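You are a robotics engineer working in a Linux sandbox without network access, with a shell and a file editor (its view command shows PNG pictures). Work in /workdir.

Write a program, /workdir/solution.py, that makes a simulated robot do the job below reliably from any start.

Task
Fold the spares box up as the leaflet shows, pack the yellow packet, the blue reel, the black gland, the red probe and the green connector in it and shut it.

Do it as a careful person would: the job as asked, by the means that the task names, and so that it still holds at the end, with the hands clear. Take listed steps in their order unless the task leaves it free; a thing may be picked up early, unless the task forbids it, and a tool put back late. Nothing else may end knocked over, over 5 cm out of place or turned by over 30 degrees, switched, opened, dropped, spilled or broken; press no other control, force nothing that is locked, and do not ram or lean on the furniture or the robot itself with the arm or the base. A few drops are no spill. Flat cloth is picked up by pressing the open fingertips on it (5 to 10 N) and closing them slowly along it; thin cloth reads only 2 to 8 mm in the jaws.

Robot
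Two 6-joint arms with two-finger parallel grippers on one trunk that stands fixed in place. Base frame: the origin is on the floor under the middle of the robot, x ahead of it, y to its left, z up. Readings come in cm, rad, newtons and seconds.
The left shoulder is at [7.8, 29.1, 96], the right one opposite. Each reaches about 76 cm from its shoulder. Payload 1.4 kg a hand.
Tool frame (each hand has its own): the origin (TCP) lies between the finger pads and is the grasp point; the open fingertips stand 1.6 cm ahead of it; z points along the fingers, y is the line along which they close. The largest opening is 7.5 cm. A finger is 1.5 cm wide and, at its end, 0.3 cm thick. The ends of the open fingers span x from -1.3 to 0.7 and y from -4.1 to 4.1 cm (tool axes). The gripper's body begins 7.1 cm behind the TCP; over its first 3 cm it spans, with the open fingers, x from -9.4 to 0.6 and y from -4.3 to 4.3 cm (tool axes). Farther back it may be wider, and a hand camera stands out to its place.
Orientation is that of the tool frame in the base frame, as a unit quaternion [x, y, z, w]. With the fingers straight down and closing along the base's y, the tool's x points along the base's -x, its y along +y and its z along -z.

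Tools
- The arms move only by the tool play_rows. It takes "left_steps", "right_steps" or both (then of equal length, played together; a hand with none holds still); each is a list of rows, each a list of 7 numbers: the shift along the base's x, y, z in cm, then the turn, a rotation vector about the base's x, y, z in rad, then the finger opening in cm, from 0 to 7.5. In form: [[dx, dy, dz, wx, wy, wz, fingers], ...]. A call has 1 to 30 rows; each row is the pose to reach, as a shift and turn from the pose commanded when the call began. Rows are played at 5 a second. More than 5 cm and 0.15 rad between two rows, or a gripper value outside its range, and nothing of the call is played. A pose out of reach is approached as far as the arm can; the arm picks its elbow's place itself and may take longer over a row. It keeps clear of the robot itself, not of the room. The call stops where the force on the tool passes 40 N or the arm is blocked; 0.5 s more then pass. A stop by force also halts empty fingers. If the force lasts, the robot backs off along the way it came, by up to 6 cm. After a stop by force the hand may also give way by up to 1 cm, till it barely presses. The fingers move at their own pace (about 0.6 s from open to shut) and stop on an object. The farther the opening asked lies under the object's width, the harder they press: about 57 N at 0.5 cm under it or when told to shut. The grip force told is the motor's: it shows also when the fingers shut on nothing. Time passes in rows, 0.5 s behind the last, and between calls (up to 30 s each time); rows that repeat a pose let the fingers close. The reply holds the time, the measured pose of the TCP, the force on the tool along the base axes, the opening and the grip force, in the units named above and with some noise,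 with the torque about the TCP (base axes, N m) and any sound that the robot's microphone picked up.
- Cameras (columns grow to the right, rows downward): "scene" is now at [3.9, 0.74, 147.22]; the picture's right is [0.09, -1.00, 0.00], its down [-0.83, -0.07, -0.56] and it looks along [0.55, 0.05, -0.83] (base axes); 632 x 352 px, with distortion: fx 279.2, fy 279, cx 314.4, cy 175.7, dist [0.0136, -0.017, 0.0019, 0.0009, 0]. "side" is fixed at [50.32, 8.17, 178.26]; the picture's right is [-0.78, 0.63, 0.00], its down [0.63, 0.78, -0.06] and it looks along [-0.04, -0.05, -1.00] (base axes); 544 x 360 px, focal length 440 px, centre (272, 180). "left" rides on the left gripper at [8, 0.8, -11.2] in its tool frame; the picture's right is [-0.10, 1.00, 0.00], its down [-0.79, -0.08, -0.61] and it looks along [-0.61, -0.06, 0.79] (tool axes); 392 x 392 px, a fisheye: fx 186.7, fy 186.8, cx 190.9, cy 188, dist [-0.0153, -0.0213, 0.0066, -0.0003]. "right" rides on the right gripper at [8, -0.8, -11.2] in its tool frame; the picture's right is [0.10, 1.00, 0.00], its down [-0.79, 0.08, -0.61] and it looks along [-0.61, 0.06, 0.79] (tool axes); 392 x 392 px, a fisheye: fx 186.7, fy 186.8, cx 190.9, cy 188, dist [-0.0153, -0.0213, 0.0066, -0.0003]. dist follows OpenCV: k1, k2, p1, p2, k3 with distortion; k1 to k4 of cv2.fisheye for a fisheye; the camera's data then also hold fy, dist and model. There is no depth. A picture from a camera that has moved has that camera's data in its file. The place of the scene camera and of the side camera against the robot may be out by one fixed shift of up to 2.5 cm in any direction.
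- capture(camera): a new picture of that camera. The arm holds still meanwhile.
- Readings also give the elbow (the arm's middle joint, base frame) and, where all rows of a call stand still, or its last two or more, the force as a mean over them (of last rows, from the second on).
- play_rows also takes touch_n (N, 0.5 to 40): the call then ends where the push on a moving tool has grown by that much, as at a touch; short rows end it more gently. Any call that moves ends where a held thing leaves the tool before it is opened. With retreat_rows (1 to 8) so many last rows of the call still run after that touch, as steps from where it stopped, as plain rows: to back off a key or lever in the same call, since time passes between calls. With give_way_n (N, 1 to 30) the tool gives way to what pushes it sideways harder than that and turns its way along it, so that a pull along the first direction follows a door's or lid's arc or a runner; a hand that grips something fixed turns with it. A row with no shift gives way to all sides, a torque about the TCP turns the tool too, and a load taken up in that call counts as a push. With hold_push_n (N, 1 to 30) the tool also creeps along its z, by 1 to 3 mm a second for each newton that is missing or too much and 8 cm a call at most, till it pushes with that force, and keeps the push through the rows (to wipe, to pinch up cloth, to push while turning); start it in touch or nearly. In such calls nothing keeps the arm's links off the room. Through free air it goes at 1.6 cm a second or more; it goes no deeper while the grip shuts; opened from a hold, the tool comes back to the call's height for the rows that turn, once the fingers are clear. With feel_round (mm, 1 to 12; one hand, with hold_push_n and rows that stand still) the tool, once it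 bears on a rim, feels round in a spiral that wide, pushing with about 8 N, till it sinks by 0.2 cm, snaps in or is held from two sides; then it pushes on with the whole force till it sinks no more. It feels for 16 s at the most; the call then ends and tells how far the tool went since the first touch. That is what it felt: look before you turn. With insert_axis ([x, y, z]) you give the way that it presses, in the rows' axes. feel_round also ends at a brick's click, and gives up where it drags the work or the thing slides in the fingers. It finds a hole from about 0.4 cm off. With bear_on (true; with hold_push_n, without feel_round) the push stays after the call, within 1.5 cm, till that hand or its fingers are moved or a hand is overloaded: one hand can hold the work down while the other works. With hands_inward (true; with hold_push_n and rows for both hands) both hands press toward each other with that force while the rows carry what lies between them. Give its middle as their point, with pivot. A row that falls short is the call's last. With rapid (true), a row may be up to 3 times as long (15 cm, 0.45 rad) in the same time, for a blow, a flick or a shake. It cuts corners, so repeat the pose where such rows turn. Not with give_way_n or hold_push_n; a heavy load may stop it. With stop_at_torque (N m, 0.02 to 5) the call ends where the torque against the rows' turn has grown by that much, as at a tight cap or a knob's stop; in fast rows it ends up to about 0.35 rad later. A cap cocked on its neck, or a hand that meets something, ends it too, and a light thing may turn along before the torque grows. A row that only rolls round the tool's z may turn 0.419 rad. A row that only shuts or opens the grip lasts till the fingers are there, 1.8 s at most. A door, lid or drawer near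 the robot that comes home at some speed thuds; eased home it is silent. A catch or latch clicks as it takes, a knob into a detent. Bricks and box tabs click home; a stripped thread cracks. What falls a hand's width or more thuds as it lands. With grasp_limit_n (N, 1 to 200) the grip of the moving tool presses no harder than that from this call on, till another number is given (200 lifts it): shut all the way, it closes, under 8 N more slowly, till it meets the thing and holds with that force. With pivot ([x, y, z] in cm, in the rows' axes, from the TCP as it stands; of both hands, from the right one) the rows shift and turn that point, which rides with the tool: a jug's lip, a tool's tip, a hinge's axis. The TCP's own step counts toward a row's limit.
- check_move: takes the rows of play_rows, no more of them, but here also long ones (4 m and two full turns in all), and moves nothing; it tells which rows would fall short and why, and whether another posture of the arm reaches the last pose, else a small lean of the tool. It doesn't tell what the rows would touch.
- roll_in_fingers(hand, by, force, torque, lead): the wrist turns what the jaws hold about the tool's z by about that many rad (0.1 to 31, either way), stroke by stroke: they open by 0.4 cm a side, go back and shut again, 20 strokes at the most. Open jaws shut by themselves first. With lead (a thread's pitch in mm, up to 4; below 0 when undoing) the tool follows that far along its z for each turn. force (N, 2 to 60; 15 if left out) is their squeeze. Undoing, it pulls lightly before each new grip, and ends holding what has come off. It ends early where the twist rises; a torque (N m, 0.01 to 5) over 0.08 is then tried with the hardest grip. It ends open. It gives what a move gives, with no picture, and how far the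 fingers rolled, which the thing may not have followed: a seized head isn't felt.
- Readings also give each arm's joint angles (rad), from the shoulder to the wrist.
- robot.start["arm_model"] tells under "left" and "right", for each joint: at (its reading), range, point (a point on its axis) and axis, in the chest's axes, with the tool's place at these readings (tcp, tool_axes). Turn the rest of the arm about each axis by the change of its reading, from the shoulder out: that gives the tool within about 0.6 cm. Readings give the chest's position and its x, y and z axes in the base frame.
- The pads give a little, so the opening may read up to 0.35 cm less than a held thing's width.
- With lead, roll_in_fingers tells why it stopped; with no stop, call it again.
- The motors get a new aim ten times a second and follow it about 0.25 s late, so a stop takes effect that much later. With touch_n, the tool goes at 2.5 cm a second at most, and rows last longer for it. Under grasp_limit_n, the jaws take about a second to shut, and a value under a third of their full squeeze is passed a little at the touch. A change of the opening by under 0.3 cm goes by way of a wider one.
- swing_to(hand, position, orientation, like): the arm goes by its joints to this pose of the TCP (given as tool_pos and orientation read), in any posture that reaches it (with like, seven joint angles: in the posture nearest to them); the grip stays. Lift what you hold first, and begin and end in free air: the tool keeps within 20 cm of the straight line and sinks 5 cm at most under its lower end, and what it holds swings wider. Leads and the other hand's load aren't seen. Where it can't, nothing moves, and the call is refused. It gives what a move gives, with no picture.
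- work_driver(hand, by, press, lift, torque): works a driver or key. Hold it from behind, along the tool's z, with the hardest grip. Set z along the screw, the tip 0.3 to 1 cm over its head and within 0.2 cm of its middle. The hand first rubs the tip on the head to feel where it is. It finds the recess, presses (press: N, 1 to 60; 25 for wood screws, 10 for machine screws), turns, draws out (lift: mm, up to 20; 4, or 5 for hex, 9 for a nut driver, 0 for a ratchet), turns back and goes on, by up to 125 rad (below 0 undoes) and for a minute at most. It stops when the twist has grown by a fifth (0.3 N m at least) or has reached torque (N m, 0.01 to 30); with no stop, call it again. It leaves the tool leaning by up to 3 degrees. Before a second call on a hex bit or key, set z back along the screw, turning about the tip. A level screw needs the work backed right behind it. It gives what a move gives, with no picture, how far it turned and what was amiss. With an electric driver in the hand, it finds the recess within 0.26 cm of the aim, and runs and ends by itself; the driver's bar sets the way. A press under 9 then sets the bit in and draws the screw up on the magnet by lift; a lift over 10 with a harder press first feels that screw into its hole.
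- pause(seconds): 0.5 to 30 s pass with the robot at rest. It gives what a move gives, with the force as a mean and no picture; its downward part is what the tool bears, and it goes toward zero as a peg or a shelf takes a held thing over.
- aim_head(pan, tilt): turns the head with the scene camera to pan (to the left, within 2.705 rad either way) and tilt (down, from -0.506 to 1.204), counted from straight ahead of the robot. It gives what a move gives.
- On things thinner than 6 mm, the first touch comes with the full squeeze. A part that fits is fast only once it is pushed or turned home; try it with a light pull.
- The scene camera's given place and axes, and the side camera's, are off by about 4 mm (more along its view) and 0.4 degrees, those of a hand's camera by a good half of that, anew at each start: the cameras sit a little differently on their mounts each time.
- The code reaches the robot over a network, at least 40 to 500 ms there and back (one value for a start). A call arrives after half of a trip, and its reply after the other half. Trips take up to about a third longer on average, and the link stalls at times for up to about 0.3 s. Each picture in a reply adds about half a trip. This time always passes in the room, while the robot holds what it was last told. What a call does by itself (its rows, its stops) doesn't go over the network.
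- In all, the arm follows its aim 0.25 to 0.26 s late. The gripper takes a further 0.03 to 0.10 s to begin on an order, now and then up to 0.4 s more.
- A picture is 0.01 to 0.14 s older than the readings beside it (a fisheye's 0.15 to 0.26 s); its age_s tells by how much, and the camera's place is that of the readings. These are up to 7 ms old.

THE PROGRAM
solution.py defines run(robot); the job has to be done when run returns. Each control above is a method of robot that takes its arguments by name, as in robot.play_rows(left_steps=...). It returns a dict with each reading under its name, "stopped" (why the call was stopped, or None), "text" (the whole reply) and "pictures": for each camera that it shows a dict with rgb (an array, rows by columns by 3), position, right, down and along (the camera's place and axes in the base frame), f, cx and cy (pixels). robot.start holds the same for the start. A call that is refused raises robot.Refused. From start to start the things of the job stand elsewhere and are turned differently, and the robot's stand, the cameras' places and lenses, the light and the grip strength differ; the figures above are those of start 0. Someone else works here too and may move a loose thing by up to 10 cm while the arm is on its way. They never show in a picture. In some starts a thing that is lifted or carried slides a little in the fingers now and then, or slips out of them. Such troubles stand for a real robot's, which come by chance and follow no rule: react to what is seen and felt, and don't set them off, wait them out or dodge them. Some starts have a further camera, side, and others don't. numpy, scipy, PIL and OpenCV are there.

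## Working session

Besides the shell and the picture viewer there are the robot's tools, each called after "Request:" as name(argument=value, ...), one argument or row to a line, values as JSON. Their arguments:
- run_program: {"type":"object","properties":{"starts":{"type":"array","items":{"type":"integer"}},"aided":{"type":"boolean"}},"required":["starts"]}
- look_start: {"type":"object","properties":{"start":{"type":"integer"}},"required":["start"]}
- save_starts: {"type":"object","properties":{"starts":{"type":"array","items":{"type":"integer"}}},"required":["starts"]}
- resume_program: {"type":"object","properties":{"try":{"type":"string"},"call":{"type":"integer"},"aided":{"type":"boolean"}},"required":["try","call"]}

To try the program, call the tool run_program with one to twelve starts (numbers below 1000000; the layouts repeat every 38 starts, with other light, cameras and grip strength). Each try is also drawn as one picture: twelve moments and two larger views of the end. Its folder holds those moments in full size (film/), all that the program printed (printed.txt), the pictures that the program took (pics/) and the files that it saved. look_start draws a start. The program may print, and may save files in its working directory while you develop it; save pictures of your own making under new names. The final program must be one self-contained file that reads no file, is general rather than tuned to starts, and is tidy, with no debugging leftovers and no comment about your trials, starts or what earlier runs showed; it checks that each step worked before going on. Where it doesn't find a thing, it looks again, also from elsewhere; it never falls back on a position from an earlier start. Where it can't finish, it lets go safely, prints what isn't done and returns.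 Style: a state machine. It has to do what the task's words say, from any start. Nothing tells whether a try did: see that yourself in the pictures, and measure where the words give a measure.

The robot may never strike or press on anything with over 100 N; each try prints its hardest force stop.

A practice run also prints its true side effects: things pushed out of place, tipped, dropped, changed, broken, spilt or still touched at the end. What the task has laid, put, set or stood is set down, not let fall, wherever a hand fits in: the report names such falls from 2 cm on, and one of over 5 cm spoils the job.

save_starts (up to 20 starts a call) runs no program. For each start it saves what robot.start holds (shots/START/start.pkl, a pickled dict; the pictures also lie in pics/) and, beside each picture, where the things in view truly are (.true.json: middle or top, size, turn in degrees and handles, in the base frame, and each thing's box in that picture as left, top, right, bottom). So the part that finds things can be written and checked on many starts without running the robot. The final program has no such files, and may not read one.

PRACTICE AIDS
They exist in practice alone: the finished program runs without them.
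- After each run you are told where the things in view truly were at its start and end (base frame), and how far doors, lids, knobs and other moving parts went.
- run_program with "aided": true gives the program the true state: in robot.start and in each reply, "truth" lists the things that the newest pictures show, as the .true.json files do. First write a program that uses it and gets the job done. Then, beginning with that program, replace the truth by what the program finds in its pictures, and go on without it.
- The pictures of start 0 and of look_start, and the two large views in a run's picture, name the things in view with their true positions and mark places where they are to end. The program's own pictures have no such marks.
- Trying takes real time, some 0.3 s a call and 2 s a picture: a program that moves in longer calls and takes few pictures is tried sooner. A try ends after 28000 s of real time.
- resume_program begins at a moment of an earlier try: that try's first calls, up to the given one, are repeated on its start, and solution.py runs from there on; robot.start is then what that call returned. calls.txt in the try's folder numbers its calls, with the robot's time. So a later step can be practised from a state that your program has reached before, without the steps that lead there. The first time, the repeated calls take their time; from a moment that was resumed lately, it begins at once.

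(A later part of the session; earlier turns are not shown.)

```bash
cd /workdir && cat p/3_box.py p/4_see.py p/45_parts.py p/5_cal.py
```

```text
# ------------------------------------------------------------------ the box

@dataclass(frozen=True)
class Panel:
    """A part of the blank as it lies flat: the middle of its hinge, the way it extends and its outline."""
    name: str
    parent: str
    hinge: tuple
    out: tuple
    length: float
    outline: tuple


def panels():
    def across(name, parent, start, length, *half):
        outline = half + tuple((-x, y) for x, y in reversed(half))
        return Panel(name, parent, (0, start, CARD / 2), (0, np.sign(start), 0), length, outline)

    def beside(name, parent, hinge, out, length, *outline):
        return Panel(f'{side} {name}', parent, (sx * hinge[0], hinge[1], CARD / 2), (sx * out[0], out[1], 0), length,
                     tuple((sx * x, y) for x, y in outline))

    yield across('base', None, -7.15, 0, (9.15, -7.15), (9.15, 7.15))
    yield across('front wall', 'base', -7.15, 5.13, (9.2, -12.28), (9.2, -7.15))
    yield across('wall top', 'front wall', -12.28, 5.57, (8.85, -12.93), (8.85, -12.28))
    yield across('inner wall', 'wall top', -12.93, 4.92, (3.3, -17.85), (3.6, -18.15), (6.6, -18.15), (6.9, -17.85),
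                 (8.55, -17.85), (8.85, -12.93))
    yield across('back wall', 'base', 7.15, 5.12, (9.2, 7.15), (9.2, 12.27))
    yield across('lid', 'back wall', 12.27, 13.3, (8.68, 12.27), (8.68, 25.57))
    yield across('flap', 'lid', 25.57, 4.33, (8.15, 25.57), (7, 29.9))
    for side, sx in (('left', -1), ('right', 1)):
        yield beside('side', 'base', (9.15, 0), (1, 0), 5.1, (9.15, -6.83), (14.25, -6.83), (14.25, 6.83), (9.15, 6.83))
        for end, sy in (('front', -1), ('back', 1)):
            yield beside(f'{end} ear', f'{side} side', (11.8, 6.83 * sy), (0, sy), 5.92, (9.6, 6.83 * sy),
                         (14.05, 6.83 * sy), (14.05, 10.95 * sy), (13.1, 12.75 * sy), (9.6, 12.75 * sy))
        yield beside('wing', 'lid', (8.68, 20.5), (1, 0), 4.27, (8.68, 13.15), (9.7, 13.35), (10.5, 13.9), (11.5, 15.1),
                     (12.95, 17.7), (12.95, 23.3), (8.68, 24.85))


PANELS = {panel.name: panel for panel in panels()}
HINGES = list(PANELS)[1:]


@dataclass
class Edges:
    """Points on the panels' outlines, each with the directions along the edge, out of the panel and off its face."""
    panel: np.ndarray
    point: np.ndarray
    along: np.ndarray
    outward: np.ndarray
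    normal: np.ndarray
    cut: np.ndarray     # a free edge, not a hinge

    def __getitem__(self, which):
        return Edges(*(values[which] for values in vars(self).values()))


def flat_edges(spacing):
    rows = []
    for number, panel in enumerate(PANELS.values()):
        corners = np.array([(x, y, CARD / 2) for x, y in panel.outline])
        sense = np.sign(np.cross(corners, np.roll(corners, -1, 0))[:, 2].sum())
        for start, end in zip(corners, np.roll(corners, -1, 0)):
            count, along = int(norm(end - start) / spacing), unit(end - start)
            outward = sense * np.cross(along, Z)
            for share in (np.arange(count) + 0.5) / max(count, 1):
                point = start + (end - start) * share
                beyond = tuple(point[:2] + 0.1 * outward[:2])
                cut = all(cv2.pointPolygonTest(np.float32(other.outline), beyond, False) < 0 for other in PANELS.values())
                rows.append((number, point, along, outward, Z, cut))
    return Edges(*map(np.array, zip(*rows)))


EDGES, FEW_EDGES = flat_edges(0.55), flat_edges(0.8)


def millimetres(points):
    """The cells of SHAPES that points of the flat blank fall in."""
    return np.clip((np.asarray(points)[..., :2] + (15.55, 21.05)) * 10, 0, (309, 519)).astype(np.int32)


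SHAPES = np.array([cv2.fillPoly(np.zeros((520, 310), np.uint8), [millimetres(panel.outline)], 1)
                   for panel in PANELS.values()])
FACE_PANELS, *FACE_CELLS = np.nonzero(SHAPES[:, ::12, ::12])
FACE_POINTS = np.c_[1.2 * np.transpose(FACE_CELLS[::-1]) - (15.5, 21), np.zeros(len(FACE_PANELS))]


class Box:
    """Where the box stands and how far each hinge is folded."""

    def __init__(self, T, angles=None):
        self.pose = T
        self.angles = dict.fromkeys(HINGES, 0.0) | (angles or {})
        self.panel_poses = self.unfold()

    def changed(self, T=None, angles=None):
        return Box(self.pose if T is None else T, self.angles | (angles or {}))

    def unfold(self):
        poses = {'base': self.pose}
        for name in HINGES:
            panel = PANELS[name]
            R = rotation(vec(panel.out[1], -panel.out[0], 0) * np.radians(self.angles[name]))
            poses[name] = poses[panel.parent] @ pose(R, panel.hinge - R @ panel.hinge)
        return np.array(list(poses.values()))

    def place(self, edges):
        """The flat blank's edges where they are now."""
        T = self.panel_poses[edges.panel]
        point, along, outward, normal = (np.einsum('nij,nj->ni', T[:, :3, :3], v)
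                                         for v in (edges.point, edges.along, edges.outward, edges.normal))
        return Edges(edges.panel, point + T[:, :3, 3], along, outward, normal, edges.cut)

    def surface(self):
        """Points all over the panels."""
        T = self.panel_poses[np.r_[FACE_PANELS, FEW_EDGES.panel]]
        return np.einsum('nij,nj->ni', T[:, :3, :3], np.vstack([FACE_POINTS, FEW_EDGES.point])) + T[:, :3, 3]

    def hides(self, points, eye, own=-1):
        """Which of these points lie behind a panel other than their own."""
        R, origin = self.panel_poses[:, :3, :3], self.panel_poses[:, None, :3] @ (0, 0, CARD / 2, 1)
        eyes, local = (eye - origin) @ R, (points - origin) @ R
        share = local[..., 2] / (local[..., 2] - eyes[..., 2] + 1e-9)
        panel, point = np.nonzero((share > 0.004) & (share < 1) & (np.arange(len(R))[:, None] != own))
        x, y = millimetres(local[panel, point] + (eyes[panel, 0] - local[panel, point]) * share[panel, point, None]).T
        return np.bincount(point, SHAPES[panel, y, x], len(points)) > 0

    def way(self, point, R, gap=None, push=(0, 0, 0), at=TIP):
        """A waypoint given in the box frame."""
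        axes = self.pose[:3, :3]
        return Way.to(apply(self.pose, point), axes @ R, gap, axes @ push, at)


# ------------------------------------------------------------------ seeing

class View:
    """A picture with its camera. Colours are taken against the table's, which has no pinkness in any shade."""

    def __init__(self, picture, arm):
        u, _, vt = np.linalg.svd(np.array([picture['right'], picture['down'], picture['along']], float).T)
        self.arm, self.reading = arm, arm.reading() if arm else None
        self.pose = self.nominal = pose(u @ vt, picture['position'])
        self.focal, self.centre = vec(picture['f'], picture.get('fy', picture['f'])), vec(picture['cx'], picture['cy'])
        self.fisheye, self.distortion = picture.get('model') == 'fisheye', picture.get('dist', np.zeros(5))
        self.rgb = cv2.GaussianBlur(picture['rgb'].astype(np.float32), (0, 0), 0.6)
        red, green, blue = np.log(cv2.blur(self.rgb, (5, 5)) + 1).transpose(2, 0, 1)
        greenness = (green - (red + blue) / 2) * (green > 4.4)
        table = greenness > min(0.1, np.percentile(greenness, 97) - 0.04)
        self.colour = self.rgb / np.median(self.rgb[table], 0)
        self.light = self.colour.mean(2)
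        self.pink = self.colour @ np.float32([0.5, -1, 0.5])
        self.table = ((np.abs(self.pink) < 0.05 * self.light) & (self.light > 0.55) &
                      (np.abs(self.colour[..., 0] - self.colour[..., 2]) < 0.14 * self.light))
        hue = self.pink / (self.light + 0.05)
        self.cues = np.dstack([np.log(self.light + 0.05), hue, np.clip((hue - 0.05) / 0.025, -1, 1) * (self.light > 0.45)])

    def pixels(self, points):
        """The picture coordinates of points in the camera's frame."""
        k, (x, y, z) = self.distortion, np.moveaxis(points, -1, 0)
        if self.fisheye:
            radius = np.hypot(x, y) + 1e-9
            angle = np.arctan2(radius, z)
            scale = angle * np.polyval([k[3], k[2], k[1], k[0], 1], np.minimum(angle ** 2, 2)) / radius
            x, y = x * scale, y * scale
        else:
            x, y = x / np.maximum(z, 1), y / np.maximum(z, 1)
            square = np.minimum(x * x + y * y, 3)
            scale = np.polyval([k[4], k[1], k[0], 1], square)
            x, y = (x * scale + 2 * k[2] * x * y + k[3] * (square + 2 * x * x),
                    y * scale + 2 * k[3] * x * y + k[2] * (square + 2 * y * y))
        return np.stack([x, y], -1) * self.focal + self.centre

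    def project(self, points, T=None):
        T = self.pose if T is None else T
        return self.pixels((points - T[:3, 3]) @ T[:3, :3])

    @cached_property
    def from_above(self):
        return sample(self.colour, self.project(FINE_PLAN))


def sample(image, pixels):
    """The image's values at these picture coordinates, and zero outside it."""
    grid = np.float32(pixels - 0.5).reshape(-1, pixels.shape[-2], 2)
    values = cv2.remap(image, grid, None, cv2.INTER_LINEAR, borderMode=cv2.BORDER_CONSTANT)
    return values.reshape(pixels.shape[:-1] + image.shape[2:])


def fill(view, edges, pixels):
    """The mask of the panels whose edges appear at these pixels."""
    mask, corners = np.zeros(view.light.shape, np.uint8), np.int32((pixels - 0.5) * 16)
    for number in range(len(PANELS)):
        cv2.fillPoly(mask, [corners[edges.panel == number]], 255, cv2.LINE_8, 4)
    return mask


def box_mask(view, box):
    return fill(view, EDGES, view.project(box.place(EDGES).point))


def crossings(view, edges):
    """The edges' pixels, and the directions in the picture that lead across them and off their panels."""
    pixels = view.project(edges.point)
    along = unit(view.project(edges.point + 0.05 * edges.along) - pixels)
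    across = along[:, ::-1] * (1, -1)
    outward = view.project(edges.point + 0.05 * edges.outward) - pixels
    return pixels, across * np.sign((outward * across).sum(1))[:, None]


@dataclass
class Outline:
    """Where a picture shows the box against the table: the edges, and the lines they were found on."""
    view: View
    edges: Edges
    across: np.ndarray
    found: np.ndarray
    expected: int

    def misfit(self, box, camera=None):
        pixels = self.view.project(box.place(self.edges).point, camera)
        return ((pixels - self.found) * self.across).sum(1)


def find_outline(view, box, reach):
    """Looks for the box's outline up to that many pixels from where it is expected."""
    edges = box.place(EDGES)
    pixels, across = crossings(view, edges)
    face = np.sign(((view.project(edges.point + 0.05 * edges.normal) - pixels) * across).sum(1))[:, None] * CARD / 2
    pixels = view.project(edges.point + face * edges.normal)
    line = pixels[:, None] + across[:, None] * vec(2, 3.5, 5)[:, None]
    free = (sample(box_mask(view, box), line).max(1) < 100) & (sample(view.light, line).min(1) > 0.5)
    edges, pixels, across = replace(EDGES, point=EDGES.point + face * Z)[free], pixels[free], across[free]
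    if not free.any():
        return Outline(view, edges, across, pixels, 0)
    offsets = np.arange(-reach - 3, reach + 3.01, 0.25)
    line = pixels[:, None] + across[:, None] * offsets[:, None]
    pink, light, offsets = sample(view.pink, line), sample(view.light, line), offsets[12:-12]
    inner, outer = np.s_[:, :-24], np.s_[:, 24:]
    border = ((pink[inner] > 0.06 * light[inner]) & (light[inner] > 0.6) &
              (np.abs(pink[outer]) < 0.04 * light[outer]) & (light[outer] > 0.55))
    step = border * np.maximum(pink[:, 8:-16] - pink[:, 16:-8], 0)
    best = (step * np.exp(-0.5 * (offsets / reach) ** 2)).argmax(1)
    peak = step[np.arange(len(best)), best]
    weight = np.maximum(step - peak[:, None] / 2, 0) * (np.abs(offsets - offsets[best][:, None]) < 2.1)
    found = pixels + across * ((weight @ offsets) / (weight.sum(1) + 1e-9))[:, None]
    good = (peak > 0.02) & (best > 0) & (best < len(offsets) - 1)
    return Outline(view, edges[good], across[good], found[good], int(free.sum()))


def slopes(function, x, scales):
    """A function's values and their derivatives."""
    values = function(x)
    steps = np.diag(scales * 1e-3)
    return values, np.array([(function(x + step) - values) / step.sum() for step in steps]).T


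def improve(misfit, x, scales, tolerance, rounds=3):
    """Robust least squares for small parameters of about the given scales; misfits beyond the tolerance count less."""
    values, jacobian = slopes(misfit, x, scales)
    change = np.zeros(len(x))
    for left in range(rounds, 0, -1):
        weight = 1 / (1 + ((values + jacobian @ change) / (tolerance * left)) ** 2) / tolerance ** 2
        change = -np.linalg.solve(jacobian.T @ (jacobian * weight[:, None]) + np.diag(scales ** -2),
                                  jacobian.T @ (weight * values) + x / scales ** 2)
    return x + change


PLAN_CELL = 0.5
PLAN = np.stack(np.broadcast_arrays(np.arange(5, 95, PLAN_CELL)[:, None], np.arange(-80, 75, PLAN_CELL), TABLE), -1)


def search_box(view, box, turns, within=np.inf):
    """The box moved to where its shape fits the picture best, tried at these turns."""
    pixels = view.project(PLAN)
    light, pink = sample(view.light, pixels), sample(view.pink, pixels)
    card = np.float32((pink > 0.06 * light) & (light > 1.1)) - np.float32((np.abs(pink) < 0.04 * light) & (light > 0.55))
    shape = np.float32(sample(box_mask(view, box), pixels) > 127)
    middle = (box.pose[:3, 3] - PLAN[0, 0])[1::-1] / PLAN_CELL
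    half, best = 72, (-np.inf, box)
    card = np.pad(card, half)
    allowed = norm(PLAN - box.pose[:3, 3]) < within
    for angle in turns:
        warp = cv2.getRotationMatrix2D(tuple(middle), angle, 1)
        warp[:, 2] += half - middle
        inside = cv2.warpAffine(shape, warp, (2 * half + 1,) * 2)
        template = 3 * inside - 2 * cv2.dilate(inside, np.ones((9, 9)))
        score = np.where(allowed, cv2.matchTemplate(card, template, cv2.TM_CCORR), -np.inf)
        if score.max() > best[0]:
            place = PLAN.reshape(-1, 3)[score.argmax()]
            best = score.max(), box.changed(pose(turn(Z, angle) @ box.pose[:3, :3], place))
    return best[1]


def fit_box(views, box, reaches=(9, 5, 3), hinges=()):
    """The box moved, and these hinges bent, until its outline fits the pictures; and the share of it that was found."""
    def changed(x):
        return box.changed(box.pose @ pose(turn(Z, x[2]), (x[0], x[1], 0)),
                           {name: box.angles[name] + change for name, change in zip(hinges, x[3:])})

    def misfit(x):
        """Each picture may lie a little aside, and its blur may widen the outline."""
        fitted = changed(x)
        return np.concatenate([outline.misfit(fitted) + outline.across @ slack[:2] + slack[2]
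                               for outline, slack in zip(outlines, x[3 + len(hinges):].reshape(-1, 3))])

    scales = np.concatenate([(3, 3, 8), [4] * len(hinges), *((0.2 if view.arm else 0.06,) * 2 + (0.3,) for view in views)])
    x = np.zeros(len(scales))
    for reach in reaches:
        outlines = [find_outline(view, changed(x), reach * (1.5 if view.arm else 1)) for view in views]
        x = improve(misfit, x, scales, max(0.8, reach / 4))
    return changed(x), (np.abs(misfit(x)) < 1.2).sum() / max(1, sum(outline.expected for outline in outlines))


def likeness(views, box):
    """How well the pictures show this box: its cut edges as steps or dark lines, card within and table without."""
    edges, total = box.place(FEW_EDGES), 0
    for view in views:
        pixels, ahead = view.project(np.array([edges.point, edges.point + 0.05 * edges.along]))
        across = unit(ahead - pixels)[:, ::-1] * (1, -1)
        line = pixels[:, None] + across[:, None] * vec(-2.2, -1, 0, 1, 2.2)[:, None]
        shade, hue, card = sample(view.cues, line).T
        covered = sample(fill(view, edges, pixels), line[:, ::4]).T / 127.5 - 1
        step = np.hypot((shade[3] - shade[1]) / 0.1, (hue[3] - hue[1]) / 0.04)
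        strength = np.minimum(np.maximum(step, (shade[::4].min(0) - shade[2]) / 0.055), 3)
        seen = strength / (1 + strength) - 0.45
        seen = np.where(edges.cut, seen, 0.15 * np.maximum(seen, 0)) * ~box.hides(edges.point, view.pose[:3, 3], edges.panel)
        total += (seen + 0.5 * np.minimum(covered * card[::4], 0).sum(0)) @ (shade.max(0) > -0.95)
    return total


def folds(name, box):
    """The angles that a hinge may have, with those of the hinges that are judged along with it."""
    if name == 'front wall':
        return [{name: wall, 'wall top': 0.46 * roll, 'inner wall': 0.54 * roll}
                for wall in np.linspace(0, 90, 13) for roll in range(12, 181, 7) if roll < 60 + 1.5 * wall]
    if name == 'back wall':
        return [{name: wall, 'lid': slope - wall}
                for wall in range(0, 89, 8) for slope in range(0, 186, 3) if -6 < slope - wall < min(100, 1.2 * wall + 15)]
    if ears := [ear for ear in HINGES if PANELS[ear].parent == name and 'ear' in ear and box.angles[ear] < 20]:
        return [{name: angle} | dict.fromkeys(ears, bend) for angle in range(0, 110, 4) for bend in (0, -14, -28, -42)]
    return [{name: angle} for angle in range(-60 if 'ear' in name else 0, 110, 4) if name not in ('inner wall', 'lid')]


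def measure(views, box, hoped):
    """The box as the pictures show it and the share of its outline that fits, given how it was and the angles
    hoped for at the hinges that were worked on."""
    def best(boxes):
        return max(boxes, key=partial(likeness, views))

    guesses = [box, box.changed(None, hoped)][:1 + bool(hoped)]
    fits = [fit_box(views, guess) for guess in guesses]
    if max(share for _, share in fits) < 0.64:
        fits += [fit_box(views, search_box(views[0], guess, np.arange(-21, 22, 3), 11)) for guess in guesses]
    box = best(box for box, _ in fits)
    if box.angles['front wall'] > 78:
        # It may have sprung open again.
        box = best([box, *(box.changed(None, {'front wall': wall, 'wall top': 52, 'inner wall': 62}) for wall in (42, 52))])
    for name in hoped:
        box = best([box, *(box.changed(None, angles) for angles in folds(name, box))])
    box, _ = fit_box(views, box, (4,))
    for step, name in product((4, 2), hoped):
        box = best(box.changed(None, {name: box.angles[name] + change}) for change in (0, -step, step))
    return fit_box(views, box, (3, 3), [name for name in hoped if box.angles[name] < 45])


# ------------------------------------------------------------------ the parts

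def prism(length, radius):
    """The corners of a six-sided bar that lies along X on one of its faces."""
    return np.array([(x, radius * cosd(a), radius * sind(a)) for x in (-length / 2, length / 2) for a in range(0, 360, 60)])


@dataclass(frozen=True, eq=False)
class Part:
    """A thing to pack. Its body is the coloured piece of it, given from its middle; its slot is its place in
    the box, with X counted toward the robot; its tints, one for each kind of light, are above 1 for
    a colour like its own."""
    name: str
    size: tuple
    slot: tuple
    body: np.ndarray
    tints: callable

    @property
    def round(self):
        return self.size[0] == self.size[1]


PARTS = (Part('yellow packet', (5.6, 3.4), (-3.9, -2.6), lattice((-2.8, 2.8), (-1.7, 1.7), (-1, 1)),
              lambda r, g, b, light: [(g - b) / 0.28, (g - b) / 0.14]),
         Part('blue reel', (5.2, 5.2), (-3.0, 3.0), np.array([(2.6 * cosd(a), 2.6 * sind(a), 0.8) for a in range(0, 360, 15)]),
              lambda r, g, b, light: [(b - r) / 0.4]),
         Part('black gland', (4.2, 2.6), (3.8, 3.3), np.vstack([prism(4, 0.7), prism(2.4, 1.2)]) + 0.15 * Z,
              lambda r, g, b, light: [np.minimum((r + b - 2 * g) / pink, dark / light)
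                                      for pink, dark in ((0.07, 0.76), (0.17, 0.76), (0.07, 0.5))]),
         Part('red probe', (6.6, 2.3), (3.15, -3.1), prism(3.5, 1.15), lambda r, g, b, light: [(r - g) / 0.52]),
         Part('green connector', (4.7, 1.5), (3.8, 0.05), lattice((-2.35, 2.35), (-0.75, 0.75), (-1, 1.1)),
              lambda r, g, b, light: [(g - np.maximum(r, b)) / 0.045]))

FINE_CELL = 0.2
FINE_PLAN = np.stack(np.broadcast_arrays(np.arange(8, 95, FINE_CELL)[:, None], np.arange(-75, 62, FINE_CELL), TABLE + 1), -1)


def match_part(view, part, tinted, cell):
    """The pose near this cell of FINE_PLAN in which the part's body covers its colour best, and the overlap."""
    half, reach = 30, 9
    window = cv2.getRectSubPix(tinted, (2 * (half + reach) + 1,) * 2, (float(cell[1]), float(cell[0])))
    middle, eye, results = FINE_PLAN[cell], view.pose[:3, 3], []
    for yaw in range(0, 1 if part.round else 180, 4):
        rays = part.body @ turn(Z, yaw).T + middle - eye
        shadow = (eye + rays * (middle[2] - eye[2]) / rays[:, 2:] - middle)[:, 1::-1] / FINE_CELL + half
        inside = cv2.fillConvexPoly(np.zeros((4 * (2 * half + 1),) * 2, np.uint8), cv2.convexHull(np.int32(4 * shadow + 2)), 1)
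        inside = cv2.resize(np.float32(inside), None, fx=0.25, fy=0.25, interpolation=cv2.INTER_AREA)
        within, around = (cv2.matchTemplate(window, shape, cv2.TM_CCORR)
                          for shape in (inside, cv2.dilate(inside, np.ones((19, 19))) - inside))
        overlap = within / (inside.sum() + around)
        shift = np.array(np.unravel_index(overlap.argmax(), overlap.shape)) - reach
        results.append((overlap.max(), table_pose(*(middle[:2] + shift * FINE_CELL), yaw)))
    return max(results, key=lambda result: result[0])


def sightings(view, part, allowed):
    """What looks like the part, lying on table or card, on the allowed cells of FINE_PLAN: how much so, and its pose."""
    light = view.from_above.mean(2) + 0.03
    red, green, blue = np.moveaxis(view.from_above, 2, 0) / light
    pink = red + blue - 2 * green
    plain = np.float32((np.abs(red - blue) < 0.15) & (np.abs(pink - 0.15) < 0.23) &
                       ((light > 0.7) | (pink * light < 0.055) & (light > 0.4)))
    ring = np.array([(cosd(a), sind(a)) for a in range(0, 360, 10)]) / FINE_CELL
    width = int(part.size[1] / FINE_CELL) | 1
    for tint in part.tints(red, green, blue, light):
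        tinted = cv2.morphologyEx(np.float32(np.clip(4 * tint - 3.5, 0, 1)), cv2.MORPH_CLOSE, np.ones((width // 2 | 1,) * 2))
        tinted = cv2.morphologyEx(tinted, cv2.MORPH_TOPHAT, np.ones((37, 37)))
        spots = (cv2.GaussianBlur(tinted, (0, 0), width / 2.5) - 1.5 * cv2.blur(tinted, (width + 40,) * 2)) * allowed
        peaks = np.argwhere((spots == cv2.dilate(spots, np.ones((21, 21)))) & (spots > 0.12))
        for cell in sorted(map(tuple, peaks), key=lambda cell: -spots[cell])[:6]:
            overlap, place = match_part(view, part, tinted, cell)
            around = ring * (0.6 * vec(*part.size) + 1.3) @ place[:2, :2].T + (place[:2, 3] - FINE_PLAN[0, 0, :2]) / FINE_CELL
            yield overlap * min(1, 0.15 + sample(plain, around[:, ::-1] + 0.5).mean()), place


# ------------------------------------------------------------------ calibration

class Calibration:
    """The errors of arms and cameras, found from pictures of the flat blank and from touching it."""

    HEAD_ERRORS = np.r_[1.5, 1.5, 1.5, np.radians([0.4] * 3)]

    def __init__(self, rig, box):
        self.rig, self.first_guess, self.box = rig, box, box
        self.scales = np.r_[3, 3, 2, 1, 1, 1, self.HEAD_ERRORS, Arm.ERRORS, Arm.ERRORS]
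        self.errors = np.zeros(len(self.scales))
        self.outlines, self.touches = [], []

    def add_view(self, view):
        """Moves the view's camera until the blank's outline fits, and keeps that outline."""
        box, scales = self.box, np.r_[2, 2, 2, np.radians([4] * 3)]
        view.pose = box.pose @ inverse(search_box(view, box, np.arange(-9, 10, 3), 9).pose) @ view.pose
        for reach in (14, 8, 4, 3):
            outline = find_outline(view, box, reach)
            if len(outline.found) < 50:
                return False

            def camera(x):
                return box.pose @ nudge(x) @ inverse(box.pose) @ view.pose

            view.pose = camera(improve(lambda x: outline.misfit(box, camera(x)), np.zeros(6), scales, reach / 4))
        good = np.abs(outline.misfit(box)) < 1.2
        if good.sum() < 70 or good.mean() < 0.8:
            return False
        self.outlines.append(Outline(view, outline.edges[good], outline.across[good], outline.found[good], good.sum()))
        return True

    def add_touch(self, arm, push):
        self.touches.append((arm, arm.reading(), push))

    def misfits(self, errors):
        """Adopts the errors. Returns what they leave unexplained of each outline and touch."""
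        place, blur, head, left, right = np.split(errors, (3, 6, 12, 12 + len(Arm.ERRORS)))
        self.box = self.first_guess.changed(self.first_guess.pose @ pose(turn(Z, place[2]), (*place[:2], 0)))
        self.rig.head = nudge(head)
        self.rig.left.set_errors(left)
        self.rig.right.set_errors(right)
        cameras = [None, *self.rig.arms]
        return ([outline.misfit(self.box, self.rig.camera_pose(outline.view)) + blur[cameras.index(outline.view.arm)]
                 for outline in self.outlines] +
                [100 * (apply(arm.pose(push, reading), TIP)[2:] - TABLE - CARD) for arm, reading, push in self.touches])

    def solve(self, rounds=1):
        for _ in range(rounds):
            self.errors = improve(lambda x: np.concatenate(self.misfits(x)), self.errors, self.scales, 5, 5)
        return [np.sqrt(np.mean(misfit ** 2)) for misfit in self.misfits(self.errors)][:len(self.outlines)]

    def finish(self):
        """Solves without the pictures that disagree with the others. Tells whether enough are left, and
        among them all those of the head, which show that the blank has lain still."""
        while len(self.outlines) > 12 and max(misfits := self.solve(2)) > 2:
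            del self.outlines[np.argmax(misfits)]
        counts = Counter(outline.view.arm for outline in self.outlines)
        return counts[None] == 3 and min(counts[arm] for arm in self.rig.arms) >= 6
```

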